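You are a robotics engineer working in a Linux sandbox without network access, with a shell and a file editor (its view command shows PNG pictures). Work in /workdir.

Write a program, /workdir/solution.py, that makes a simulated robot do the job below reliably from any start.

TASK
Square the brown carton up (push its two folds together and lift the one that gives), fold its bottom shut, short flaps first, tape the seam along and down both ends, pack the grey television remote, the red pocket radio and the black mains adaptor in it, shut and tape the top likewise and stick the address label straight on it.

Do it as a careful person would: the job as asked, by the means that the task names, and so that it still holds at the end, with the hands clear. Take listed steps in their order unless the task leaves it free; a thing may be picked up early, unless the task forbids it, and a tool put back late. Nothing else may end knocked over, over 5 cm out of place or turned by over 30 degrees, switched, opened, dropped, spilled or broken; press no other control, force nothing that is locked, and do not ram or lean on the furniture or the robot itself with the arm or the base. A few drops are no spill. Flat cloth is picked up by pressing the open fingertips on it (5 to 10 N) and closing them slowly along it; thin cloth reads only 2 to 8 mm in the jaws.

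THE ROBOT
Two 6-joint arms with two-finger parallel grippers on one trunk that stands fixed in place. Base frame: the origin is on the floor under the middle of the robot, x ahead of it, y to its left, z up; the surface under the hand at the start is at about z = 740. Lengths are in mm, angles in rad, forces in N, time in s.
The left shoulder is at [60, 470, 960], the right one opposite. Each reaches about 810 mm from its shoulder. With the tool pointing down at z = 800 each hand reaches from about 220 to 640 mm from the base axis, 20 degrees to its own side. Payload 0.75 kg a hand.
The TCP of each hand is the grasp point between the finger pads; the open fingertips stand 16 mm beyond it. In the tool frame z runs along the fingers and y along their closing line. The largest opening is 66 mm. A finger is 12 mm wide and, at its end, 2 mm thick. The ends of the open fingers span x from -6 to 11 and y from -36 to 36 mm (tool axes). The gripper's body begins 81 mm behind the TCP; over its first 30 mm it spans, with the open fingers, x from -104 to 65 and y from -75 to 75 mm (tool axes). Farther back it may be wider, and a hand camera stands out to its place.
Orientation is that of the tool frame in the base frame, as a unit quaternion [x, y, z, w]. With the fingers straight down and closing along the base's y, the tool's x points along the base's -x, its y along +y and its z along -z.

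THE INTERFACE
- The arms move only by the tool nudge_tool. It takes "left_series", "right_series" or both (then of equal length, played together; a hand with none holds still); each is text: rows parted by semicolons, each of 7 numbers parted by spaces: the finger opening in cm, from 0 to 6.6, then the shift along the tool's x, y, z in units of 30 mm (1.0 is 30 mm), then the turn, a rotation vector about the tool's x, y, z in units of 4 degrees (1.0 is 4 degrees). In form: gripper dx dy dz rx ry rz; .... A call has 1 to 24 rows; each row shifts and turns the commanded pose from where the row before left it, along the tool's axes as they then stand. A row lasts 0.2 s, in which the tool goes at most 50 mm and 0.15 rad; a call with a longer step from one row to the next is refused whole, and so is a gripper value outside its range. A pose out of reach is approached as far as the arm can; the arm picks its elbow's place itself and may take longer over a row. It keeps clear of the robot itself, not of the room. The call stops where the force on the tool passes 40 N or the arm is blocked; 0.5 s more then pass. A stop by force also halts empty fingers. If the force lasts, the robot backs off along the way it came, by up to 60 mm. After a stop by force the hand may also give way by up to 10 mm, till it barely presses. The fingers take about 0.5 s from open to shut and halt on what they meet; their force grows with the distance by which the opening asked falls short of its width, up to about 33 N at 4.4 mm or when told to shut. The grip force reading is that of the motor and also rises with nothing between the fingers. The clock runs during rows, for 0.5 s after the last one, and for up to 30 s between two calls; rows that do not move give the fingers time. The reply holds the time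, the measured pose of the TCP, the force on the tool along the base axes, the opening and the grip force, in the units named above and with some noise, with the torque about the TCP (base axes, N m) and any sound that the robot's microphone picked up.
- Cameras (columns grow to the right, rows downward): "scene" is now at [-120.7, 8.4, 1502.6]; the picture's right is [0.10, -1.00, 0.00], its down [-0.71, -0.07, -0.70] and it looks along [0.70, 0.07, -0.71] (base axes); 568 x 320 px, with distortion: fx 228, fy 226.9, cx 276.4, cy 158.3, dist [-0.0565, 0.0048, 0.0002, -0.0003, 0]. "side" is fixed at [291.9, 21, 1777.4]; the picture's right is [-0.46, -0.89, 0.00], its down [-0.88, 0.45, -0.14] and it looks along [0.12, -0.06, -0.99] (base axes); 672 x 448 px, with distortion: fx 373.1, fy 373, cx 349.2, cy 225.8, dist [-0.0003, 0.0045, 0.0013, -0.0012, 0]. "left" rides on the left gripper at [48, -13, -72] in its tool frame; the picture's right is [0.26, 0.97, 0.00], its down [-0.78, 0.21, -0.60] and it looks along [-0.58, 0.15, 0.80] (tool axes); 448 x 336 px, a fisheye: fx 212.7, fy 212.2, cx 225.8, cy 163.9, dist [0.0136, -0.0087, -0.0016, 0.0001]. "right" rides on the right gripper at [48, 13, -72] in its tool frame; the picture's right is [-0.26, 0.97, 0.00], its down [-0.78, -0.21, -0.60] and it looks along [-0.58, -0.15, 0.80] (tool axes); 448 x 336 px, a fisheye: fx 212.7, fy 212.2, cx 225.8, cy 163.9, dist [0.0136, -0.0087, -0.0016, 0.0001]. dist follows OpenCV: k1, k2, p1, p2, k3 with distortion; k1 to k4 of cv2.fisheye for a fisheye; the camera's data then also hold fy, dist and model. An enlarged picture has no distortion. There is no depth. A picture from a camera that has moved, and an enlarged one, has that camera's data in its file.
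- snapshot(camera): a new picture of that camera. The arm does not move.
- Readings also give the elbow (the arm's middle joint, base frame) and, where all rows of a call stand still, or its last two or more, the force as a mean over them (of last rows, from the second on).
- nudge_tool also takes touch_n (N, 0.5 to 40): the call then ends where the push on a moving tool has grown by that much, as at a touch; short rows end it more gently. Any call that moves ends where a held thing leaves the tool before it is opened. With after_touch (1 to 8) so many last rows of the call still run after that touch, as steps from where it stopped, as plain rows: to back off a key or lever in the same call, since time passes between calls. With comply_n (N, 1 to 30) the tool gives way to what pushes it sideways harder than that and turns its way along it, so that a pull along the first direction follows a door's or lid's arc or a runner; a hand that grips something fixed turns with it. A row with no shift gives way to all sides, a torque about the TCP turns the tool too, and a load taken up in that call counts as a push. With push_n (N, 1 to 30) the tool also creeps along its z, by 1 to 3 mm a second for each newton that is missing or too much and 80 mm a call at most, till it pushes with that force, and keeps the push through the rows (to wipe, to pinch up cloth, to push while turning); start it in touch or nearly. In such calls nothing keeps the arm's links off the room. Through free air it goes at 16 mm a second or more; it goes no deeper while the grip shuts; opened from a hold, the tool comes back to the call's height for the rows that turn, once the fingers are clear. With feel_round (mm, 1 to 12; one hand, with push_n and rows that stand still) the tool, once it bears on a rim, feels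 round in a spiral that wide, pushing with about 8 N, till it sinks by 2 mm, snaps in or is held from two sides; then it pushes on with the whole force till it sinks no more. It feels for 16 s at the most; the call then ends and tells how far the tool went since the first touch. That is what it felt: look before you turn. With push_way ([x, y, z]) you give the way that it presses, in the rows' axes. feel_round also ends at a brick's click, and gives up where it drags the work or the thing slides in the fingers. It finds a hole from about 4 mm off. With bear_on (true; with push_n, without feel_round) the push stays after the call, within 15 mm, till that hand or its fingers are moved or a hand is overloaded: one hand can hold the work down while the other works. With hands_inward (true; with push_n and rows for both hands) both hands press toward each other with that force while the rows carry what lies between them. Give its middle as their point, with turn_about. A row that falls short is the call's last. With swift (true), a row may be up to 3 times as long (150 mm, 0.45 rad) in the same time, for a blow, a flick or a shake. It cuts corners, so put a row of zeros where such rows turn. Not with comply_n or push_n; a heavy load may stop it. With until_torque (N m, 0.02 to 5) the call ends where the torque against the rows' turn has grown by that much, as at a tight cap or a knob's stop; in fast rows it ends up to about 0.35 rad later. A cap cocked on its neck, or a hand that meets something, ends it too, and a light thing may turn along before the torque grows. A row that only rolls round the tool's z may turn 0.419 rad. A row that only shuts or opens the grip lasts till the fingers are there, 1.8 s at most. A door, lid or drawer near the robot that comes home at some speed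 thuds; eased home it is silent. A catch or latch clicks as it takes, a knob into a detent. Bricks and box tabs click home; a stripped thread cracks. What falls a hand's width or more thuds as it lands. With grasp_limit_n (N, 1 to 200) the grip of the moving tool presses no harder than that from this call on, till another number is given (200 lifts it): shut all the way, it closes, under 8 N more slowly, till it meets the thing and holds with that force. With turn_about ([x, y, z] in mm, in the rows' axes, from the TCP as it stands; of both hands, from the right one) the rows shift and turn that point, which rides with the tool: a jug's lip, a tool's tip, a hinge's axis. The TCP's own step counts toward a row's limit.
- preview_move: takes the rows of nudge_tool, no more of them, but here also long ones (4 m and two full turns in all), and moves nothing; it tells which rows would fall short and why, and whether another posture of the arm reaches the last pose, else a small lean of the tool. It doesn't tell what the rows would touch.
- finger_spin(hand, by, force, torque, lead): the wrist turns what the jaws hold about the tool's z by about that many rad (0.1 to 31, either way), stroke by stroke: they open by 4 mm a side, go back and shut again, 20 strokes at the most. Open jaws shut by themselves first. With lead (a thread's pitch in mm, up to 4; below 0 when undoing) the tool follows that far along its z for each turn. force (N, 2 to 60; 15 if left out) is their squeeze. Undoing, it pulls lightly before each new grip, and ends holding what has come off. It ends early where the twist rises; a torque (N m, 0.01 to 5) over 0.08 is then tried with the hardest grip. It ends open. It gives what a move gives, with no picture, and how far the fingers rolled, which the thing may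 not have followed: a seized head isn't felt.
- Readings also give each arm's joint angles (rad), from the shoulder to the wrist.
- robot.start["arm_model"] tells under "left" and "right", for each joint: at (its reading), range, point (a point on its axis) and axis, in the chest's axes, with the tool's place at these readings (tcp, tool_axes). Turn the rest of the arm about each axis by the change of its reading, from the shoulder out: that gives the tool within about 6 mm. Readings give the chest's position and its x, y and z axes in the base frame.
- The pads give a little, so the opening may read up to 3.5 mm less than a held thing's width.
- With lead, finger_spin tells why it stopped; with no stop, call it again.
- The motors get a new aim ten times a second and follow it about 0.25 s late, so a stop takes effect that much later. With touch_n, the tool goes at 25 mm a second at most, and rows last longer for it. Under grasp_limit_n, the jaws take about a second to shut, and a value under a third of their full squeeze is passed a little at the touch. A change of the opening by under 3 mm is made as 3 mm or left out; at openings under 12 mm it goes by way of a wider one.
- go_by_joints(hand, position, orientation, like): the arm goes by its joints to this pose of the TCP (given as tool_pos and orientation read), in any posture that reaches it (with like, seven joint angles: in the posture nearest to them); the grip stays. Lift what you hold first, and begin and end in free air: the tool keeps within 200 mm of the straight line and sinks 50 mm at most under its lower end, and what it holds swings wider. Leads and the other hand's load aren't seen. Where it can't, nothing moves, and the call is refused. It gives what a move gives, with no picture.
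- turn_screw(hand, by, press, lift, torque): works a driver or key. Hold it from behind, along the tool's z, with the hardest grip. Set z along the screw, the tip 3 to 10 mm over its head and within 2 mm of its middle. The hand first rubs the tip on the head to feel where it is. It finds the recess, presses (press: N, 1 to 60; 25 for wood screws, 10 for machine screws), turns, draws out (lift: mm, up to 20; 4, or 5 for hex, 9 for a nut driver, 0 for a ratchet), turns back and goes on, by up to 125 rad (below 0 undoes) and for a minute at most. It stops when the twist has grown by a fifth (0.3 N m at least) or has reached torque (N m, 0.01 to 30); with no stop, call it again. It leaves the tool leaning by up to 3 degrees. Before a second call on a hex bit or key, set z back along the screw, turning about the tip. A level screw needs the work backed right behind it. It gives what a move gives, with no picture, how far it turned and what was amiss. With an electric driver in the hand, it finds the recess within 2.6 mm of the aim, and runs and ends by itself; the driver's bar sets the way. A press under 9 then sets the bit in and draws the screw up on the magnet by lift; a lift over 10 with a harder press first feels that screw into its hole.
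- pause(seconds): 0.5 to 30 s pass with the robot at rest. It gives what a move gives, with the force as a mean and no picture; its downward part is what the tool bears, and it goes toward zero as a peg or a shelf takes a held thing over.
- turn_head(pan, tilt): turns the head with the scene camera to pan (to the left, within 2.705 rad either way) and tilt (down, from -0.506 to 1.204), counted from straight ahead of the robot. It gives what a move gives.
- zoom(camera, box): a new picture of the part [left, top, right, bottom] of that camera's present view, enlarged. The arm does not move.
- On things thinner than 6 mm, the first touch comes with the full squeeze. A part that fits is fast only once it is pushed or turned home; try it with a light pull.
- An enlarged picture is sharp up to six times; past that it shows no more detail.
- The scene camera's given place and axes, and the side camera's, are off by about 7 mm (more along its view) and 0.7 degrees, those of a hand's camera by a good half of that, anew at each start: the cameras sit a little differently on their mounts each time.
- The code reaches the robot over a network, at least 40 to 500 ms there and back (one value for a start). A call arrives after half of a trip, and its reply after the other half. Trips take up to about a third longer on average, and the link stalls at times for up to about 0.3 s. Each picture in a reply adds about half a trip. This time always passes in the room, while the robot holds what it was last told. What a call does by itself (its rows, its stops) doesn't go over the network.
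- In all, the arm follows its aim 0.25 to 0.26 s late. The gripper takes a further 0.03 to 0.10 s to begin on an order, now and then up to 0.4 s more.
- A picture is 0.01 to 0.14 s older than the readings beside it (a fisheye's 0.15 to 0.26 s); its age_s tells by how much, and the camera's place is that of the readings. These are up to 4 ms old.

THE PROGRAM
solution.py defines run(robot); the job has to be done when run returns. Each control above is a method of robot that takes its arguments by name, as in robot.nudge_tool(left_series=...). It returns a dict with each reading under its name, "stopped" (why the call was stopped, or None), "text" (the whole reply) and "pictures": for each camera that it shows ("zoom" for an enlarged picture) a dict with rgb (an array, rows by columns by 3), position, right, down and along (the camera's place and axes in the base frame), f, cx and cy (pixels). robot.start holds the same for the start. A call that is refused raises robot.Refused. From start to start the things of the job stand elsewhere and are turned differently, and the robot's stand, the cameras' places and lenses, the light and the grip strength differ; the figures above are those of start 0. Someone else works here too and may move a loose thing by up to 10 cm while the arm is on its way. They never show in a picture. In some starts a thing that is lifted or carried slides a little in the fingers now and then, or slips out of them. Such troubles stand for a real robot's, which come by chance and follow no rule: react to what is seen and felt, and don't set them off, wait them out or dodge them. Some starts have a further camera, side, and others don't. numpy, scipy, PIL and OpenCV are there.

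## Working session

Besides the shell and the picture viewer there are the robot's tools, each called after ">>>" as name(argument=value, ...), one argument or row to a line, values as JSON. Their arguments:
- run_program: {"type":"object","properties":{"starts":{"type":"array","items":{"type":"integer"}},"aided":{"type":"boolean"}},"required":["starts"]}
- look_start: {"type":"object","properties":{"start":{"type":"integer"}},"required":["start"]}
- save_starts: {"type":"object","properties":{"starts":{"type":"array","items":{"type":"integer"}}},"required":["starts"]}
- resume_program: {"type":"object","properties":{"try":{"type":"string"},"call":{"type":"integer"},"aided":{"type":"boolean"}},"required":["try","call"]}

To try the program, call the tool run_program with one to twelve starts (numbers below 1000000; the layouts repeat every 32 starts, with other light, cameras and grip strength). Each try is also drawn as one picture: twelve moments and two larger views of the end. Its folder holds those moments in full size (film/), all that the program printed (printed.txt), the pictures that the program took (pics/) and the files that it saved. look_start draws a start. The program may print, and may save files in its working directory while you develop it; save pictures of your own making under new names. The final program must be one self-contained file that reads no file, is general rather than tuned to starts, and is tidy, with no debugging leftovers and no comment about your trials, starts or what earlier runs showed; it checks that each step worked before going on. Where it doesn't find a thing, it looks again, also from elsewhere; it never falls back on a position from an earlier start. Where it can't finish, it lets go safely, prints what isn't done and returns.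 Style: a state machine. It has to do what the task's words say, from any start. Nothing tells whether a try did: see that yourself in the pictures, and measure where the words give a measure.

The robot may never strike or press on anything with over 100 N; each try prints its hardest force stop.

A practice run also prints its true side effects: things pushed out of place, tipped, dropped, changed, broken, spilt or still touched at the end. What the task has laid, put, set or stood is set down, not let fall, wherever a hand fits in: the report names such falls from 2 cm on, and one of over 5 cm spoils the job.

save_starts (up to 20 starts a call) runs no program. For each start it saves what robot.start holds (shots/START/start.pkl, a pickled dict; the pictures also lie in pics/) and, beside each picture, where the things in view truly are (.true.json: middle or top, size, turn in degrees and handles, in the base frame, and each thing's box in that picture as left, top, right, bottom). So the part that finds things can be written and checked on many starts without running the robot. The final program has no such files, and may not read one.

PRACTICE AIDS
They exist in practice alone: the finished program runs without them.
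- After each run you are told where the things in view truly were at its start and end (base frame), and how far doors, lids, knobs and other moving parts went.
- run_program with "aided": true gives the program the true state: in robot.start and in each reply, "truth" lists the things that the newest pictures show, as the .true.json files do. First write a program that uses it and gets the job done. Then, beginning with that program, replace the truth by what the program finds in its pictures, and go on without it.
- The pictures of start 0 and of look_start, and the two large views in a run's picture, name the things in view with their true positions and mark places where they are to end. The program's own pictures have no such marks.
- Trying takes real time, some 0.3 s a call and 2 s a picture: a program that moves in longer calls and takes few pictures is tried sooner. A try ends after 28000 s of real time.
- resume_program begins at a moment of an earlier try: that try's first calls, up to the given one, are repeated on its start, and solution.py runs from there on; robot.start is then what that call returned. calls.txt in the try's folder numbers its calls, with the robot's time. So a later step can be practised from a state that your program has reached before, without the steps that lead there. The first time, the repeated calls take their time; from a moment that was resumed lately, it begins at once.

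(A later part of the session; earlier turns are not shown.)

```bash
cd /workdir && cat src/c_vision.py src/d_eyes.py
```

```text
# ---------------------------------------------------------------- pictures

class View:
    """A picture and its camera: a fisheye, or a pinhole for an enlarged picture."""

    def __init__(self, picture, camera, joints=None):
        self.rgb, self.camera, self.joints = np.asarray(picture['rgb']), camera, joints
        self.focal = np.array([picture['f'], picture.get('fy', picture['f'])])
        self.centre = np.array([picture['cx'], picture['cy']])
        self.bulge = np.r_[picture['dist'][::-1], 1] if picture.get('model') == 'fisheye' else None
        self.given = np.array(picture['position'], float), np.array([picture[k] for k in ('right', 'down', 'along')], float).T
        self.position, self.axes = self.given
        self.slopes, self.shades = {}, {}

    def correct(self, errors):
        """Puts the camera where it truly was, given its shift, its turn and, on a hand, the joints' offsets."""
        error = errors[self.camera]
        position, axes = self.given
        turn = Rotation.from_rotvec(error[3:6]).as_matrix()
        if self.joints is None:
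            self.position, self.axes = position + error[:3], turn @ axes
        else:
            (p0, a0), (p1, a1) = forward(self.camera, self.joints), forward(self.camera, self.joints + error[6:])
            self.position, self.axes = p1 + a1 @ (a0.T @ (position - p0) + error[:3]), a1 @ turn @ a0.T @ axes
        return self

    def pixels(self, points):
        seen = (points - self.position) @ self.axes
        if self.bulge is None:
            return seen[..., :2] / seen[..., 2:] * self.focal + self.centre
        off = np.linalg.norm(seen[..., :2], axis=-1, keepdims=True) + 1e-9
        angle = np.arctan2(off, seen[..., 2:])
        return seen[..., :2] / off * angle * np.polyval(self.bulge, angle**2) * self.focal + self.centre

    def rays(self, pixels):
        """Unit directions in the camera's own axes."""
        flat = (pixels - self.centre) / self.focal
        off = np.linalg.norm(flat, axis=1, keepdims=True) + 1e-9
        angle = np.arctan(off) if self.bulge is None else off
        for _ in range(0 if self.bulge is None else 8):
            angle = off / np.polyval(self.bulge, angle**2)
        return np.c_[flat / off * np.sin(angle), np.cos(angle)]

    def shade(self, name, points):
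        """From 0 to 1, how clearly the picture shows that shade at the points. What is out of view counts as middling."""
        if not self.shades:
            red, green, blue = np.moveaxis(cv2.GaussianBlur(self.rgb, (0, 0), 0.8) + np.float32(5), 2, 0)
            dark = np.interp(np.maximum(red, blue), (95, 135), (1, 0))
            orange = np.interp(blue / green, (0.47, 0.6), (1, 0)) * np.interp(green / red, (0.75, 0.83), (1, 0))
            shades = dict(dark=dark, orange=orange, red=np.interp(green / red, (0.53, 0.66), (1, 0)) * (1 - orange),
                          pale=np.interp(blue / red, (0.7, 0.84), (0, 1)) * (1 - dark))
            shades['tape'] = np.interp(blue / green, (0.56, 0.64), (1, 0)) * np.interp(green / red, (0.77, 0.83), (1, 0))
            shades['wood'] = 1 - np.max(list(shades.values()), 0)
            self.shades = {shade: np.pad(image[1:-1, 1:-1], 1, constant_values=0.7) for shade, image in shades.items()}
        spot = np.clip(self.pixels(points) + 0.5, 0, np.array(self.rgb.shape[1::-1]) - 1).astype(int)
        return self.shades[name][spot[..., 1], spot[..., 0]]

    def edges(self, pieces, blur):
        """From 0 to 1, how clearly an edge runs along each straight piece, given by its two ends."""
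        if blur not in self.slopes:
            fine = cv2.resize(np.log(self.rgb.astype(np.float32) + 25), None, fx=2, fy=2, interpolation=cv2.INTER_CUBIC)
            fine = cv2.GaussianBlur(fine, (0, 0), 2 * blur)
            slope = np.stack(np.gradient(fine, axis=(1, 0)), 2) * 5 * np.hypot(blur, 0.8)
            self.slopes[blur] = np.pad(slope[1:-1, 1:-1], ((1, 1), (1, 1), (0, 0), (0, 0)))
        slope = self.slopes[blur]
        ends = (2 * self.pixels(pieces) + 1).astype(np.float32)
        run = ends[..., 1, :] - ends[..., 0, :]
        mean = 0
        for part in 0.1, 0.3, 0.5, 0.7, 0.9:
            spot = np.clip((ends[..., 0, :] + part * run).astype(int), 0, np.array(slope.shape[1::-1]) - 1)
            mean = mean + slope[spot[..., 1], spot[..., 0]] / 5
        run = (run / (np.linalg.norm(run, axis=-1, keepdims=True) + 1e-6))[..., None]
        across = np.linalg.norm(mean[..., 0, :] * run[..., 1, :] - mean[..., 1, :] * run[..., 0, :], axis=-1)
        along = np.linalg.norm((mean * run).sum(-2), axis=-1)
        strength = np.maximum(0, across - along)
        return np.where(abs(mean).any((-1, -2)), strength / (strength + 0.15), 0.4)


class Views:
    """Several pictures, taken as one."""

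    def __init__(self, *views):
        self.views = views

    def edges(self, pieces, blur):
        return np.mean([view.edges(pieces, blur) for view in self.views], 0)


# ---------------------------------------------------------------- self-calibration

HAND_ERROR = np.r_[4, 4, 4, np.array([0.5, 0.5, 0.5, 1.2, 0.5, 0.7, 3, 3, 3]) * DEG]
USUAL_ERROR = np.r_[HAND_ERROR, HAND_ERROR, 7, 7, 7, np.full(3, 0.7 * DEG)]


def matches(views):
    """Rows of two views' numbers and the rays along which they see the same detail."""
    sift, features, found = cv2.SIFT_create(1200, contrastThreshold=0.02), [], []
    for view in views:
        points, looks = sift.detectAndCompute(cv2.cvtColor(view.rgb, cv2.COLOR_RGB2GRAY), None)
        require(len(points) > 1, 'the %s camera shows nothing' % view.camera)
        pixels = np.array([point.pt for point in points]) - 0.25
        features.append((pixels, np.sqrt(looks / looks.sum(1, keepdims=True)), view.rays(pixels)))
    for i, j in itertools.combinations(range(len(views)), 2):
        (pixels_a, looks_a, rays_a), (pixels_b, looks_b, rays_b) = features[i], features[j]
        base = views[j].position - views[i].position
        if np.linalg.norm(base) < 20:
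            continue
        alike = looks_a @ looks_b.T
        two = np.argpartition(-alike, 1, 1)[:, :2]
        apart, partner = np.sqrt(2 - 2 * np.take_along_axis(alike, two, 1).clip(max=1)), two[:, 0]
        sure = (apart[:, 0] < 0.75 * apart[:, 1]) & (alike.argmax(0)[partner] == np.arange(len(alike)))
        if views[i].camera == views[j].camera:
            sure &= np.linalg.norm(pixels_a - pixels_b[partner], axis=1) > 4
        rays_a, rays_b = rays_a[sure], rays_b[partner[sure]]
        a, b = rays_a @ views[i].axes.T, rays_b @ views[j].axes.T
        cos = (a * b).sum(1)
        depth = np.array([a @ base - cos * (b @ base), cos * (a @ base) - b @ base]) / (1 - cos**2 + 1e-9)
        gap = np.linalg.norm(depth[0, :, None] * a - depth[1, :, None] * b - base, axis=1)
        meet = (depth.min(0) > 120) & (depth.max(0) < 1500) & (gap < 15 + 0.14 * depth.min(0))
        found.append(np.c_[np.tile([i, j], (meet.sum(), 1)), rays_a[meet], rays_b[meet]])
    return np.vstack(found)


def camera_errors(views):
    """The errors of joints and camera mounts with which the rays meet best, and how many pairs then do."""
    pairs = matches(views)
    i, j = pairs[:, :2].T.astype(int)

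    def errors(x):
        return dict(zip(HANDS + ('scene',), np.split(x * USUAL_ERROR, (12, 24))))

    def misses(x):
        for view in views:
            view.correct(errors(x))
        places, axes = np.array([view.position for view in views]), np.array([view.axes for view in views])
        a, b = np.einsum('nij,nj->ni', axes[i], pairs[:, 2:5]), np.einsum('nij,nj->ni', axes[j], pairs[:, 5:])
        base = places[j] - places[i]
        return 212 * (np.cross(a, b) * base).sum(1) / np.sqrt((np.cross(base, a)**2 + np.cross(base, b)**2).sum(1))

    x = np.zeros(len(USUAL_ERROR))
    for scale in np.repeat([10, 4, 1.5, 0.6], 3):
        miss = misses(x)
        weight = 0.25 / (scale**2 + miss**2)
        change = np.stack([(misses(x + step) - miss) * 1000 for step in np.eye(len(x)) / 1000], 1)
        x = x - np.linalg.solve(change.T @ (change * weight[:, None]) + np.eye(len(x)), change.T @ (weight * miss) + x)
    return errors(x), (abs(misses(x)) < 1).sum()


# ---------------------------------------------------------------- shapes

def line(*corners, piece=35):
    """The straight pieces of a line through the corners."""
    pieces = []
    for a, b in zip(corners, corners[1:]):
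        points = np.linspace(a, b, max(1, round(np.linalg.norm(np.subtract(a, b)) / piece)) + 1)
        pieces += zip(points, points[1:])
    return np.array(pieces)


def rectangle(length, width, up, middle=(0, 0), piece=30):
    corners = (1, 1), (1, -1), (-1, -1), (-1, 1), (1, 1)
    return line(*[(middle[0] + length * a / 2, middle[1] + width * b / 2, up) for a, b in corners], piece=piece)


def circle(radius, up):
    return line(*[radius * heading(angle) + up * Z for angle in range(0, 361, 30)])


def spots(*outlines):
    return np.concatenate(outlines).mean(1)


class Shape:
    """How a thing looks: straight pieces of its edges, and spots by the shades that they have."""

    def __init__(self, *edges, **shades):
        self.edges, self.shades = np.concatenate(edges), shades
        self.per_mm = 1 / DEG / np.linalg.norm(self.edges[..., :2], axis=-1).max()

    def match(self, view, poses, blur=None):
        """From 0 to 1, how well the picture shows the thing at each pose: x, y, z and yaw. No blur leaves out the edges."""
        if len(poses) > 2000:
            return np.concatenate([self.match(view, some, blur) for some in np.array_split(poses, len(poses) // 1000)])
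        scores = [view.shade(name, placed(points, poses)).mean(1) for name, points in self.shades.items()]
        scores = [np.mean(scores, 0)] if scores else []
        if blur:
            scores.append(view.edges(placed(self.edges, poses), blur).mean(1))
        return np.mean(scores, 0)

    def fits(self, view, guess, reach, turn):
        """The places within reach and turn of the guess where the picture shows the thing best."""
        stages = [(12, None), (4.5, 2)] if self.shades else [(5.5, 2)]
        stages += [(1.4, 1.2), (0.4, 0.7)]
        step, blur = stages[0]
        poses = nearby(np.r_[guess.origin, guess.yaw], reach, step, turn, step * self.per_mm)
        scores, fits = self.match(view, poses, blur), []
        apart = 1.6 * step * np.array([1, 1, 1, self.per_mm])
        for _ in range(5):
            pose = poses[scores.argmax()]
            scores[(abs(poses - pose) < apart).all(1)] = 0
            for step, blur in stages[1:]:
                close = nearby(pose, 3.1 * step, step, min(turn, 3.1 * step * self.per_mm), step * self.per_mm)
                fine = self.match(view, close, blur)
                pose = close[fine.argmax()]
            fits.append(Place(pose[:3], pose[3], score=fine.max()))
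        return fits

    def locate(self, view, guess, reach, turn):
        return best(self.fits(view, guess, reach, turn))


def best(places):
    return max(places, key=lambda place: place.score)


def placed(points, poses):
    poses = poses.reshape((-1,) + (1,) * (points.ndim - 1) + (4,))
    cos, sin = cosd(poses[..., 3]), sind(poses[..., 3])
    along, across, up = np.moveaxis(points, -1, 0)
    return np.stack([along * cos - across * sin, along * sin + across * cos, up + 0 * cos], -1) + poses[..., :3]


def nearby(pose, reach, step, turn, turn_step):
    shifts, turns = (size * np.arange(-(most // size), most // size + 1) for most, size in ((reach, step), (turn, turn_step)))
    return pose + np.stack(np.meshgrid(shifts, shifts, [0], turns), -1).reshape(-1, 4)


def item_shape(name, **shades):
    length, width, height = ITEMS[name]
    foot = line((-length / 2, -width / 2, 0), (-length / 2, width / 2, 0), piece=20)
    around = spots(rectangle(length + 24, width + 24, height / 2))
    return Shape(rectangle(length, width, height, piece=22), foot, wood=around, **shades)


SHAPES = {
    'remote': item_shape('remote', pale=spots(rectangle(140, 34, 20))),
    'radio': item_shape('radio', red=spots(rectangle(68, 48, 28, (-14, 0), 15)), pale=spots(rectangle(12, 32, 28, (37, 0), 12))),
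    'adaptor': item_shape('adaptor', dark=spots(rectangle(68, 41, 30, piece=15)), pale=spots(rectangle(26, 18, 30, piece=12))),
    'label': Shape(rectangle(114, 76, 0, piece=20), pale=spots(rectangle(104, 66, 0)), dark=spots(rectangle(134, 96, 0))),
    'gun': Shape(circle(55, 25), circle(38, 25), rectangle(124, 21, 15, (-121, -25)), orange=spots(circle(47, 25)),
                 red=spots(circle(25, 25), line((-70, -25, 10), (-180, -25, 10), piece=10))),
    'stuck label': Shape(rectangle(114, 76, 0, piece=20), pale=spots(rectangle(104, 66, 0))),
    'roller': Shape(line((45, 24, 30), (0, 24, 12), (-8, 24, -9), (-8, -24, -9), (0, -24, 12), (45, -24, 30), piece=16),
                    orange=spots(line((-11, 21, -4), (-11, -21, -4), piece=6), line((30, 21, 24), (30, -21, 24), piece=6))),
    'flat carton': Shape(rectangle(243, 373, 10), *[line((46 * end, 36.5, 12), (121 * end, 36.5, 12)) for end in (-1, 1)]),
}


def fit_tube(view, guess, reach):
    """The lying tube: the place under its upper face, and how far it leans to the left."""
    def shape(lean):
        top = 2 * HALF_WIDE * cosd(lean)
        down = np.array([0, -2 * HALF_WIDE * sind(lean), -top])
        left, right, far = np.array([[-121.5, HALF_LONG, top], [-121.5, -HALF_LONG, top], [121.5, HALF_LONG, top]])
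        return Shape(rectangle(243, 2 * HALF_LONG, top), line(far, far + down, left + down, left), line(left + down, right + down, right))

    fits = []
    for top in Shape(rectangle(243, 2 * HALF_LONG, 155)).fits(view, guess, reach, 20)[:3]:
        for lean in range(-32, 33, 4):
            poses = nearby(np.r_[top.origin, top.yaw], 2 + lean**2 / 40, 1.9, 0.7, 0.6)
            scores = shape(lean).match(view, poses, 1.2)
            pose = poses[scores.argmax()]
            fits.append(Place(pose[:3], pose[3], score=scores.max(), lean=lean))
    return best(fits)


def near_wall(height):
    return line(*[(0, HALF_WIDE * side, -height * low) for side, low in ((1, 0), (1, 1), (-1, 1), (-1, 0), (1, 0))])


def right_wall(height):
    return line((0, -HALF_WIDE, -height), (2 * HALF_LONG, -HALF_WIDE, -height), (2 * HALF_LONG, -HALF_WIDE, 0), piece=45)


def fit_shut_box(view, guess, reach):
    """The carton with its upper flaps shut, given by the middle of its rim."""
    lid = rectangle(220, 156, CARD, piece=55), *[line((-110, side, CARD), (110, side, CARD), piece=45) for side in (-1.3, 1.3)]
    walls = [wall(guess.origin[2] - TABLE) - HALF_LONG * X for wall in (near_wall, right_wall)]
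    return Shape(*walls, *lid).locate(view, guess, reach, min(25, reach / 3))


def fit_open_box(view, guess, reach, flaps):
    """The open carton, given by the middle of its rim, with the angles of its flaps: near, far, left and right."""
    rim = guess.origin[2]
    wall = near_wall(rim - TABLE)
    short, long = (line((-half, 0), (-half, length), (half, length), (half, 0)) for half, length in ((74, 79), (111, FLAP)))
    parts = np.repeat(np.eye(5), [len(wall), len(short), len(short), len(long), len(long)], 0)

    def match(values, blur):
        """Rows of the near wall's x, y and yaw, the long walls' yaw and four flap angles give a score for each part."""
        x, y, wall_yaw, yaw, *angles = values.T[..., None, None]
        local = [np.moveaxis(wall, -1, 0)]
        for side, angle in zip((-1, 1), angles[:2]):
            local.append((HALF_LONG + side * (112 - short[..., 1] * sind(angle)), short[..., 0], short[..., 1] * cosd(angle) - 4))
        for side, angle in zip((1, -1), angles[2:]):
            local.append((HALF_LONG + long[..., 0], side * (77 - long[..., 1] * sind(angle)), long[..., 1] * cosd(angle) + 2))
        pieces = [np.stack(np.broadcast_arrays(x + along * cosd(yaw) - across * sind(wall_yaw),
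                                               y + along * sind(yaw) + across * cosd(wall_yaw), rim + up), -1)
                  for along, across, up in local]
        return view.edges(np.concatenate(pieces, 1), blur) @ parts / len(parts)

    fits = []
    for near in Shape(wall).fits(view, Place(guess.at(-HALF_LONG), guess.yaw), reach, 25):
        values = np.r_[near.origin[:2], near.yaw, near.yaw, flaps]
        for blur, step, shears, turns in (2, 2, 8, 11), (1.2, 0.8, 4, 4), (0.8, 0.4, 3, 3):
            shear, turn = np.meshgrid(np.arange(-shears, shears + 1) * step, np.arange(-turns, turns + 1) * step, indexing='ij')
            trials = values + shear[..., None] * np.eye(8)[3] + turn[..., None] * (np.arange(8) > 3)
            scores = match(trials.reshape(-1, 8), blur).reshape(*shear.shape, 5)[..., 1:]
            row = scores.max(1).sum(1).argmax()
            values[3:] = trials[row, 0, 3], *trials[row, scores[row].argmax(0), np.arange(4, 8)]
            trials = np.tile(values, (125, 1))
            trials[:, :3] = nearby(np.insert(values[:3], 2, 0), 1.1 * step, step / 2, 1.1 * step, step / 2)[:, [0, 1, 3]]
            scores = match(trials, blur).sum(1)
            values = trials[scores.argmax()]
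        x, y, _, yaw = values[:4]
        fits.append(Place([x, y, rim] + HALF_LONG * heading(yaw), yaw, score=scores.max(), flaps=values[4:]))
    return best(fits)


# ---------------------------------------------------------------- finding things

# Postures in which the hand cameras see the bench from many sides, with the wrists turned in many ways.
SURVEY = {'left': [[0.75, 0.69, 0.86, 0.07, 1.81, -0.43], [0.82, 0.71, 0.84, -0.33, 1.86, -0.97],
                   [0.12, -0.15, 2.07, 0.88, 1.42, -0.94], [0.16, -0.06, 2.2, 0.81, 0.98, -1.67],
                   [0.48, -0.3, 2.12, -0.25, 0.37, -2.18], [1.39, -0.41, 2.36, -1.02, 1.37, -0.13],
                   [1.2, 0.07, 1.9, -0.4, 1.04, 0.42]],
          'right': [[1.29, 0.09, 2.05, -0.71, 1.47, 0.67], [0.82, 0.65, 1.23, -0.66, 1.76, -0.77],
                    [-0.07, 0.18, 1.79, 0.27, 1.25, -1.79], [-0.36, -0.63, 2.7, 0.74, 0.8, -1.98],
                    [0.89, -1.07, 2.67, -0.88, 1.11, -1.15], [-0.28, -0.41, 2.06, 0.37, 1.68, -0.62],
                    [0.71, -0.39, 2.55, 0.93, 0.39, -0.2]]}
# The height at which each thing is looked for, how far it may be turned and how wide a close picture of it is.
SOUGHT = {'remote': (TABLE, 180, 300), 'radio': (TABLE, 180, 300), 'adaptor': (TABLE, 180, 300), 'label': (815, 30, 260),
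          'gun': (770, 60, 480), 'flat carton': (TABLE, 30, 480)}
BENCH = (640, -300, 830), (600, 10, 770), (380, 20, 750), (400, -330, 750)


class Eyes:
    """Takes pictures and finds the things in them."""

    def __init__(self, arms):
        self.arms = arms
        self.errors = dict(left=np.zeros(12), right=np.zeros(12), scene=np.zeros(6))
        self.scene = None
        self.seen = {}

    def snapshot(self, camera):
        picture = self.arms.call('snapshot', camera=camera)['pictures'][camera]
        return View(picture, camera, self.arms.read(camera) if camera in HANDS else None).correct(self.errors)

    def look(self, point, size):
        """An enlarged scene picture that is about size mm wide and high at a point."""
        scene = self.scene
        half = size / 2 * scene.focal / ((point - scene.position) @ scene.axes[:, 2])
        middle = scene.pixels(np.array(point, float))
        box = np.clip(np.r_[middle - half, middle + half], 0, np.tile(scene.rgb.shape[1::-1], 2))
        picture = self.arms.call('zoom', camera='scene', box=[int(side) for side in box])['pictures']['zoom']
        return View(picture, 'scene').correct(self.errors)

    def look_twice(self, point, size):
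        """The enlarged scene picture together with one from the parked right hand."""
        return Views(self.look(point, size), self.snapshot('right'))

    def calibrate(self):
        """Finds the joints' offsets and the cameras' true places from pictures of the bench."""
        arms, views = self.arms, []
        arms.call('turn_head', pan=-0.25, tilt=0.85)
        for postures_ in zip(*SURVEY.values()):
            paths = {h: swing(arms.aim[h], np.array(q)) for h, q in zip(HANDS, postures_)}
            arms.play({h: path + path[-1:] * 2 for h, path in paths.items()}, dict.fromkeys(HANDS, 66))
            views += [self.snapshot(h) for h in HANDS]
        arms.park()
        self.scene = self.snapshot('scene')
        views += [self.look(point, 480) for point in BENCH]
        errors, meeting = camera_errors(views)
        require(meeting > 400, 'the pictures do not agree')
        self.errors = errors
        self.scene.correct(errors)
        for h in HANDS:
            arms.aim[h] = arms.aim[h] + errors[h][6:] - arms.offset[h]
            arms.offset[h] = errors[h][6:]

    def glance(self, point, side=None):
        """A picture of a point from the right hand, held above it and to one side."""
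        arms = self.arms
        outward = unit(at_height(point - SHOULDER['right'], 0))
        side = -170 * outward if side is None else side
        poses = [(at_height(point + side - back * outward, 1030), rot(np.cross(outward, Z), tilt) @ frame(-Z, np.cross(side, Z)))
                 for back in range(0, 200, 20) for tilt in (0, 15, 30)]
        arms.fly({'right': max(poses, key=lambda pose: reaches('right', [pose]))})
        arms.grip('right', 66, rows=2)
        view = self.snapshot('right')
        arms.park('right')
        return view

    def search(self, name, fit, guess, size, least, spans=(40, 140), look=None):
        """Looks for a thing near the guess, then farther from it, and then from the right hand if that is free."""
        look = look or self.look
        for reach in spans:
            place = fit(look(guess.origin, size + 2 * max(0, reach - 40)), guess, reach)
            if reach > 40:
                place = fit(look(place.origin, size), place, 20)
            if place.score > least:
                return place
        if self.arms.parked('right'):
            place = fit(self.glance(guess.origin), guess, spans[-1])
        require(place.score > least, 'the %s is not to be seen' % name)
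        return place

    def find(self, name):
        """Where a thing lies: looked for where it was last seen, and else all over the bench."""
        height, turn, size = SOUGHT[name]
        shape = SHAPES[name]
        whole = 420 if shape.shades else 150
        guess, spans = (self.seen[name], (40, whole)) if name in self.seen else (Place([470, -230, height], 0), (whole,))
        place = self.search(name, lambda *where: shape.locate(*where, turn), guess, size, 0.76 if shape.shades else 0.5, spans)
        self.seen[name] = Place(place.origin, wrap(place.yaw, 180)) if name in ITEMS else place
        return self.seen[name]

    def shifted(self, name, by, least):
        """Whether a thing is no longer where it was last seen."""
        guess = self.seen[name]
        place = SHAPES[name].locate(self.look(guess.origin, SOUGHT[name][2]), guess, by, 2)
        return place.score < least

    def confirm(self, name, hand):
        """Where a thing lies by the camera of the hand that is about to take it."""
        self.arms.grip(hand, 66, rows=1)
        guess = self.seen[name]
        place = SHAPES[name].locate(self.snapshot(hand), guess, 30, 180 if name in ITEMS else 15)
        place = Place(place.origin, guess.yaw + wrap(place.yaw - guess.yaw, 180), score=place.score)
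        still = np.linalg.norm(place.origin - guess.origin) < 14 and abs(place.yaw - guess.yaw) < 10
        require(place.score > 0.62 and still, 'the %s has been moved' % name)
        return place
```

```bash
cd /workdir && sed -n 1,380p src/e_job.py
```

```text
# ---------------------------------------------------------------- the job

# The state to go on from after a trouble, where it is not the same one.
RESUME = {'square': 'find_carton', 'arrange': 'find_carton', 'stand': 'find_carton', 'tape': 'check_tape',
          'return_gun': 'check_tape', 'turn_over': 'find_side', 'stick_label': 'check_label', 'press_label': 'check_label'}
STEPS = 'carton squared', 'bottom shut and taped', 'things packed', 'top shut and taped', 'label stuck on'


class Job:
    """The state machine. Each state is a method that does one step, checks it and names the next state."""

    def __init__(self, robot):
        self.arms = Arms(robot)
        self.eyes = Eyes(self.arms)
        self.state = 'survey'
        self.steps_done = 0
        self.setbacks = collections.Counter()
        self.upright = False
        self.flaps = [0, 0, 0, 0]
        self.packed = []
        self.skew = self.tilt = 0
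        self.site = self.box = self.gun = self.put_back = None

    def run(self):
        for _ in range(150):
            if self.state == 'done':
                return
            self.step()
        self.give_up()

    def step(self):
        try:
            self.state = getattr(self, self.state)()
        except Trouble as trouble:
            print('%s: %s' % (self.state, trouble))
            self.setbacks[self.state, self.upright] += 1
            if self.setbacks[self.state, self.upright] > (6 if self.state == 'pack' else 3):
                self.state = self.give_up()
            else:
                self.let_go(('right',) if self.state == 'take_gun' else HANDS)
                self.state = RESUME.get(self.state, self.state)

    def give_up(self):
        self.let_go(HANDS)
        print('Not done: ' + ', '.join(STEPS[self.steps_done:]))
        return 'done'

    def let_go(self, hands):
        """Sets down what is held, and takes the hands up and out of the way."""
        arms = self.arms
        actions = [self.put_back] if arms.held else []
        for hand in hands:
            actions += [functools.partial(self.withdraw, hand), functools.partial(arms.park, hand)]
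        for action in actions:
            try:
                action()
            except Trouble as trouble:
                print('letting go: %s' % trouble)
            arms.held = None

    def withdraw(self, hand):
        arms = self.arms
        if not arms.parked(hand):
            arms.grip(hand, min(66, arms.width(hand) + 14))
            self.rise(hand, 1020 - arms.tip(hand)[2])

    def rise(self, hand, by):
        """Goes up, and as far towards the shoulder as the arm's reach asks."""
        p, axes = self.arms.target(hand)
        inward = unit(at_height(SHOULDER[hand] - p, 0))
        for back in range(0, 200, 10):
            if reaches(hand, [(p + max(by, 0) * Z + back * inward, axes)]):
                return self.arms.shift(hand, max(by, 0) * Z + back * inward)

    # ------------------------------------------------------------ setting the carton up

    def survey(self):
        self.eyes.calibrate()
        self.eyes.find('label')
        return 'arrange'

    def item_outlines(self):
        return np.concatenate([self.eyes.find(name).outline(*size[:2]) for name, size in ITEMS.items()])

    def choose_site(self, leftmost):
        """Where the carton is to stand: before the label feeder and clear of the things that go into it."""
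        site = Place([np.clip(self.eyes.seen['label'].origin[0] - 254, 350, 405), leftmost, TABLE], -10)
        room = site.local(self.item_outlines())[:, 1].min() - HALF_WIDE - 22
        self.site = Place(site.origin + min(0, room) * Y, site.yaw)

    @staticmethod
    def backing(flat, across, up, tilt):
        """The left hand's pose beside the flat carton's left fold."""
        return by_tip(flat.at(0, HALF_FLAT + across, up), leaning(-flat.v, tilt, -flat.u))

    def arrange(self):
        """Slides the flat carton to where both hands have room and reach at its folds."""
        flat, items, label = self.eyes.find('flat carton'), self.item_outlines(), self.eyes.seen['label']
        gun = self.eyes.find('gun')
        others = np.concatenate([Place(label.at(26), label.yaw).outline(130, 125), Place(gun.at(-120, -25), gun.yaw).outline(130, 30),
                                 gun.origin + circle(55, 0)[:, 0]])

        def room(place):
            """How much more room there is than the hands and the opening carton need."""
            left, right = (Place(place.at(0, side * HALF_FLAT), place.yaw) for side in (1, -1))
            return min(left.distance(items, 50, 80) - 2, right.distance(others, 20, 70) - 5, place.distance(items, 243, 373) - 22,
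                       place.distance(others, 243, 373) - 8, place.origin[0] - max(label.origin[0] - 264, 365))

        def tilts(place, spare):
            return [tilt for tilt in (14, 18, 22, 26, 30)
                    if reaches('left', [self.backing(place, 12, up, tilt) for up in (-2, 60)], spare)]

        if room(flat) > 0 and tilts(flat, 4) and abs(flat.yaw) < 16:
            self.tilt = tilts(flat, 4)[0]
            return 'square'
        self.setbacks['slides'] += 1
        require(self.setbacks['slides'] < 7, 'the flat carton does not go where there is room')
        places = [Place(flat.origin + [x, y, 0], yaw)
                  for x in range(-130, 41, 10) for y in range(-90, 91, 10) for yaw in range(-12, 13, 4)]
        costs = [60 * max(0, 10 - room(place)) + np.linalg.norm(place.origin - flat.origin) + 2 * abs(place.yaw - flat.yaw)
                 for place in places]
        nearest = [(costs[i], places[i]) for i in np.argsort(costs)[:300]]
        goal = min(nearest, key=lambda option: option[0] + 5 * min(tilts(option[1], 14), default=200))[1]
        if np.linalg.norm(goal.origin - flat.origin) + 2 * abs(goal.yaw - flat.yaw) < 12 and tilts(flat, 4):
            self.tilt = tilts(flat, 4)[0]
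            return 'square'
        self.slide(flat, goal)
        self.eyes.seen['flat carton'] = goal
        return 'arrange'

    def slide(self, flat, goal):
        arms = self.arms

        def on(place, up):
            return by_tip(place.at(0, -20, up), leaning(place.u, 0, place.v))

        arms.fly({'right': on(flat, 90)}, {'right': 66})
        arms.go('right', on(flat, 25))
        arms.creep({'right': [on(flat, 7)]})
        arms.press({'right': -12 * Z})
        arms.go('right', on(goal, arms.tip('right')[2] - TABLE), speed=70, spin=20, steady=True)
        arms.shift('right', 90 * Z)
        arms.park('right')

    def square(self):
        """The left hand backs one fold. The right pushes the other, lifts it and leads it over, past upright."""
        arms, flat = self.arms, self.eyes.seen['flat carton']
        pusher = leaning(flat.v, 11, flat.v)

        def left(across, up, tilt=0):
            return self.backing(flat, across, up, max(tilt, self.tilt))

        def right(across, up):
            return by_tip(flat.at(0, across + 3 - HALF_FLAT, up), pusher)

        def arc(angle, up=0):
            return right((160.5 if angle < 70 else 163.5) - 140 * cosd(angle), 140.5 * sind(angle) + up)

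        arms.fly({'left': left(12, 60), 'right': right(-2, 60)}, {'left': 40, 'right': 21})
        moved = self.eyes.shifted('flat carton', 8, 0.35)
        require(not moved, 'the flat carton has been moved')
        arms.move({'left': [left(12, 12)], 'right': [right(-2, 16)]}, speed=80)
        arms.creep({'left': [left(12, -2)], 'right': [right(-2, 3)]})
        arms.go('right', right(22, 3), right(30, 10), right(30, 31), right(32, 41), speed=40, steady=True)
        rise = ((25, 20, 0), (40, 28, 1), (55, 34, 3), (68, 38, 8), (78, 42, 16), (88, 46, 24), (96, 48, 28))
        arms.move({'right': [arc(angle) for angle, _, _ in rise],
                   'left': [left(12 - 0.15 * up, 2 + up, tilt) for _, tilt, up in rise]}, speed=70)
        arms.go('right', arc(96, -5))
        arms.go('left', left(82, 80, 48), left(150, 180, 35))
        arms.go('right', *[arc(angle) for angle in (100, 110, 120, 130)], speed=70)
        arms.call('pause', seconds=7)
        arms.go('right', *[arc(angle, 8) for angle in (120, 110, 100, 90, 80)], speed=60)
        arms.shift('right', 100 * Z - 10 * flat.v)
        arms.park()
        return 'stand'

    def find_carton(self):
        """Sees whether the carton lies flat, lies open or stands."""
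        flat = self.eyes.seen.get('flat carton', Place([450, -220, TABLE], 0))
        view = self.eyes.look(flat.at(up=60), 700)
        scores = {'arrange': SHAPES['flat carton'].locate(view, flat, 120, 30).score + 0.05,
                  'stand': fit_tube(view, Place(flat.at(0, 75), flat.yaw), 120).score}
        if self.site:
            scores['fold_short'] = fit_open_box(view, self.on_site(), 120, self.flaps).score
        return max(scores, key=scores.get)

    def stand(self):
        """Takes the lying tube by its upper bottom flap and stands it on its top flaps."""
        arms, flat = self.arms, self.eyes.seen['flat carton']
        tube = self.eyes.search('opened carton', fit_tube, Place(flat.at(0, 75), flat.yaw), 480, 0.55)
        require(abs(tube.lean) < 20, 'the carton is not square')
        self.steps_done = 1
        self.choose_site(-175)
        pivot, goal = tube.at(121), self.site.at(0, HALF_WIDE)

        def pose(part, tip, back=0):
            axes = rot(Z, tube.yaw + (self.site.yaw - 90 - tube.yaw) * part) @ rot(Y, tip)
            p = pivot + (goal - pivot) * min(1, 1.5 * part) + axes @ [-211 - back, 0, 155.3]
            return p, axes @ frame(rot(Y, 15 - tip / 6) @ X, -Z)

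        def raised(pose, by):
            return pose[0] + by * Z, pose[1]

        arms.fly({'right': raised(pose(0, 0, 70), 120)}, {'right': 50})
        arms.go('right', pose(0, 0, 70))
        arms.creep({'right': [pose(0, 0)]}, speed=90)
        arms.grip('right', 0)
        arms.go('right', *[raised(pose(*step), 8) for step in ((0, 15), (0.15, 30), (0.4, 45), (0.65, 58), (0.85, 68), (1, 76))])
        arms.go('right', pose(1, 83))
        arms.creep({'right': [pose(1, 90)]})
        arms.grip('right', 40)
        arms.shift('right', 90 * Z)
        arms.park('right')
        self.box = self.on_site()
        self.find_box()
        return 'fold_short'

    # ------------------------------------------------------------ folding

    def on_site(self):
        """The middle of the rim, at the height of the upper long flaps' hinges, of a carton on its site."""
        return Place(self.site.at(up=WALL + (CARD if self.upright else FLAP)), self.site.yaw)

    def find_box(self, shut=False):
        guess = self.box or self.on_site()
        if shut:
            self.box = self.eyes.search('shut carton', fit_shut_box, guess, 420, 0.36, (24, 110), self.eyes.look_twice)
        else:
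            self.box = self.eyes.search('open carton', lambda *where: fit_open_box(*where, self.flaps), guess, 440, 0.55)
        return self.box

    def fold_short(self):
        for which, end in enumerate((-1, 1)):
            for _ in range(3):
                box = self.find_box()
                if box.flaps[which] > 80:
                    break
                self.crease_short(box, end)
                self.arms.park('right')
                self.flaps[which] = 86
            else:
                require(self.find_box().flaps[which] > 72, 'a short flap does not stay down')
        return 'fold_long'

    def crease_short(self, box, end):
        """Turns a short flap in by pinching it, lays it flat and then overbends it, so that it stays down."""
        arms, out = self.arms, end * box.u
        lean = 0.12 if end > 0 else 0
        hinge = box.at(110 * end, 8 + 70 * lean, -4.5)

        def axes(tilt):
            return frame(out * sind(tilt) - Z * cosd(tilt) + lean * box.v, -box.u)

        def on_flap(angle, radius, tilt, opening, up=0):
            face = hinge + radius * (Z * cosd(angle) - out * sind(angle)) + CARD * (out * cosd(angle) + Z * sind(angle))
            return by_tip(face - opening / 2 * (out * cosd(tilt) + Z * sind(tilt)) + up * Z, axes(tilt))

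        def over(inward, up):
            return by_tip(hinge - inward * out + up * Z, axes(0))

        def creep(*poses, grip=None):
            arms.creep({'right': poses}, None if grip is None else {'right': grip})

        arms.fly({'right': over(0, 100)}, {'right': 50})
        creep(over(-2, 52))
        arms.grip('right', 0)
        creep(*[on_flap(angle, 52, angle, CARD, -1) for angle in (8, 16, 25)])
        creep(*[on_flap(angle, 52, angle, CARD, -2) for angle in (33, 41, 50)])
        creep(on_flap(53, 52, 42, 24, -2), grip=24)
        creep(on_flap(60, 52, 30, 45, -2), grip=45)
        creep(on_flap(70, 50, 0, 45))
        creep(on_flap(85, 48, 0, 45), on_flap(105, 46, 0, 45))
        arms.go('right', over(60, 30), over(45, 80), over(10, 80), grip=52)
        arms.go('right', over(10, 10), speed=90)
        creep(over(12, -23))
        arms.go('right', over(8, -23), grip=21, steady=True)
        arms.call('pause', seconds=18)
        arms.grip('right', 44)
        arms.go('right', over(14, 100))

    def beside_flap(self, box, hand, angle, off=0.0, radius=55):
        """The pose with a fingertip on the outer face of a long flap, or off it."""
        side = 1 if hand == 'left' else -1
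        tip = box.at(0, side * (75 - radius * sind(angle) + (9.5 + off) * cosd(angle)), radius * cosd(angle) + CARD * sind(angle))
        if hand == 'right':
            return by_tip(tip, leaning(box.v, 35, box.u))
        axes = self.holder(box)
        return by_tip(tip + 30 * axes[:, 1] - 20 * box.u, axes)

    @staticmethod
    def stretch(box):
        """By how many degrees more the left hand has to lean to reach a carton that stands far from it."""
        return np.clip((np.linalg.norm((box.origin - SHOULDER['left'])[:2]) - 735) / 2.5, 0, 11)

    def holder(self, box):
        """The left hand's axes for work on the carton's lid."""
        towards = heading(box.yaw - 55)
        return leaning(towards, 40 + self.stretch(box), np.cross(Z, towards))

    def fold_long(self):
        """Both hands fold the long flaps at once. The left then holds them down, a finger on each."""
        arms, box = self.arms, self.find_box()

        def both(*steps):
            return {h: [self.beside_flap(box, h, *step) for step in steps] for h in HANDS}

        first = -40 if self.upright else 0
        clear = {h: poses[0] for h, poses in both((first, 35)).items()}
        arms.fly({h: (p + 50 * Z, axes) for h, (p, axes) in clear.items()}, {'left': 60, 'right': 50})
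        arms.move(both((first, 35), (first, 12)))
        self.flaps[2:] = 50, 50
        for angle in range(first + 20, 81, 20):
            arms.creep(both((angle - 10,), (angle,)), speed=70)
        arms.creep({'left': [self.beside_flap(box, 'left', 82)], 'right': [self.beside_flap(box, 'right', 94)]})
        arms.creep({'left': [by_tip(box.at(-70, 0, 12), self.holder(box))]})
        arms.creep({'left': [by_tip(box.at(-70, 0, 5), self.holder(box))]})
        arms.press({'left': -14 * Z})
        require(arms.tip('left')[2] < box.origin[2] + 22, 'the long flaps do not go down')
        arms.shift('right', 60 * Z - 40 * box.v)
        arms.park('right')
        return 'take_gun'

    # ------------------------------------------------------------ taping

    def gun_way(self):
        """Tool poses from the gun lying in its place to the gun hanging nose down just over the table."""
        poses, lying = [], self.gun.at(*ROLL_TO_ROLLER)
        for part in np.linspace(0, 1, 13):
            axes = rot(Z, self.gun.yaw + (-95 - self.gun.yaw) * part) @ rot(Y, 90 * part)
            roller = lying + (np.array([self.site.origin[0] + 55, min(-440, self.box.origin[1] - 240), 0]) - lying) * part
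            height = TABLE + 30 * cosd(90 * part) + ROLLER * sind(90 * part) + 25 * max(0, part - 0.6)
            poses.append((at_height(roller, height) + axes @ GUN_GRIP, axes @ GUN_TO_TOOL))
        return poses

    def take_gun(self):
        arms = self.arms
        self.find_box(shut=True)
        self.gun = self.eyes.find('gun')
        p, axes = self.gun_way()[0]
        arms.fly({'right': (p + 90 * Z, axes)}, {'right': 66})
        arms.shift('right', -30 * Z)
        self.gun = self.eyes.confirm('gun', 'right')
        way = self.gun_way()
        arms.go('right', (way[0][0] + 30 * Z, way[0][1]))
        arms.creep({'right': [way[0]]})
        arms.grip('right', 0, rows=4)
        self.check_hold('right', 'gun', HANDLE)
        arms.held, self.put_back = 'gun', self.return_gun
        arms.go('right', *way[1:])
        arms.shift('right', 220 * Z)
        self.check_hold('right', 'gun', HANDLE)
        return 'tape'

    def check_hold(self, hand, name, width):
        if abs(self.arms.width(hand) + 1.5 - width) > 7:
            self.arms.held = None
            raise Trouble('the %s is not in the jaws' % name)

    def tape(self):
        """Rolls the tape up the far end, along the seam and down the near end, and cuts it there."""
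        gun = Gun(self.arms, Place(self.box.at(up=CARD), self.box.yaw))
        for _ in range(2):
            self.arms.go('right', *[gun.pose(OUT + 28, 80, 5)] * 2)
            reckoned = Place(gun.roller(), gun.lid.yaw)
            seen = SHAPES['roller'].locate(self.eyes.look(reckoned.origin, 240), reckoned, 37, 0)
            require(seen.score > 0.7, 'the roller is not to be seen')
            gun.droop += reckoned.local(seen.origin)[1] / -GUN_GRIP[0] / DEG
        self.tape_far_end(gun)
        self.tape_seam(gun)
        self.tape_near_end(gun)
        return 'return_gun'

    def tape_far_end(self, gun):
        self.arms.go('right', gun.pose(OUT + 22, -35, 5))
        self.arms.creep({'right': [gun.pose(OUT + 12, -48, 5)]})
        gun.bear(OUT + 2, -48, 5, gun.lid.u, 1.8, 24)
        gun.lid = Place(gun.lid.at(gun.where()[0] + 1 - OUT), gun.lid.yaw)
        for up in -48, -36, -24, -13:
```

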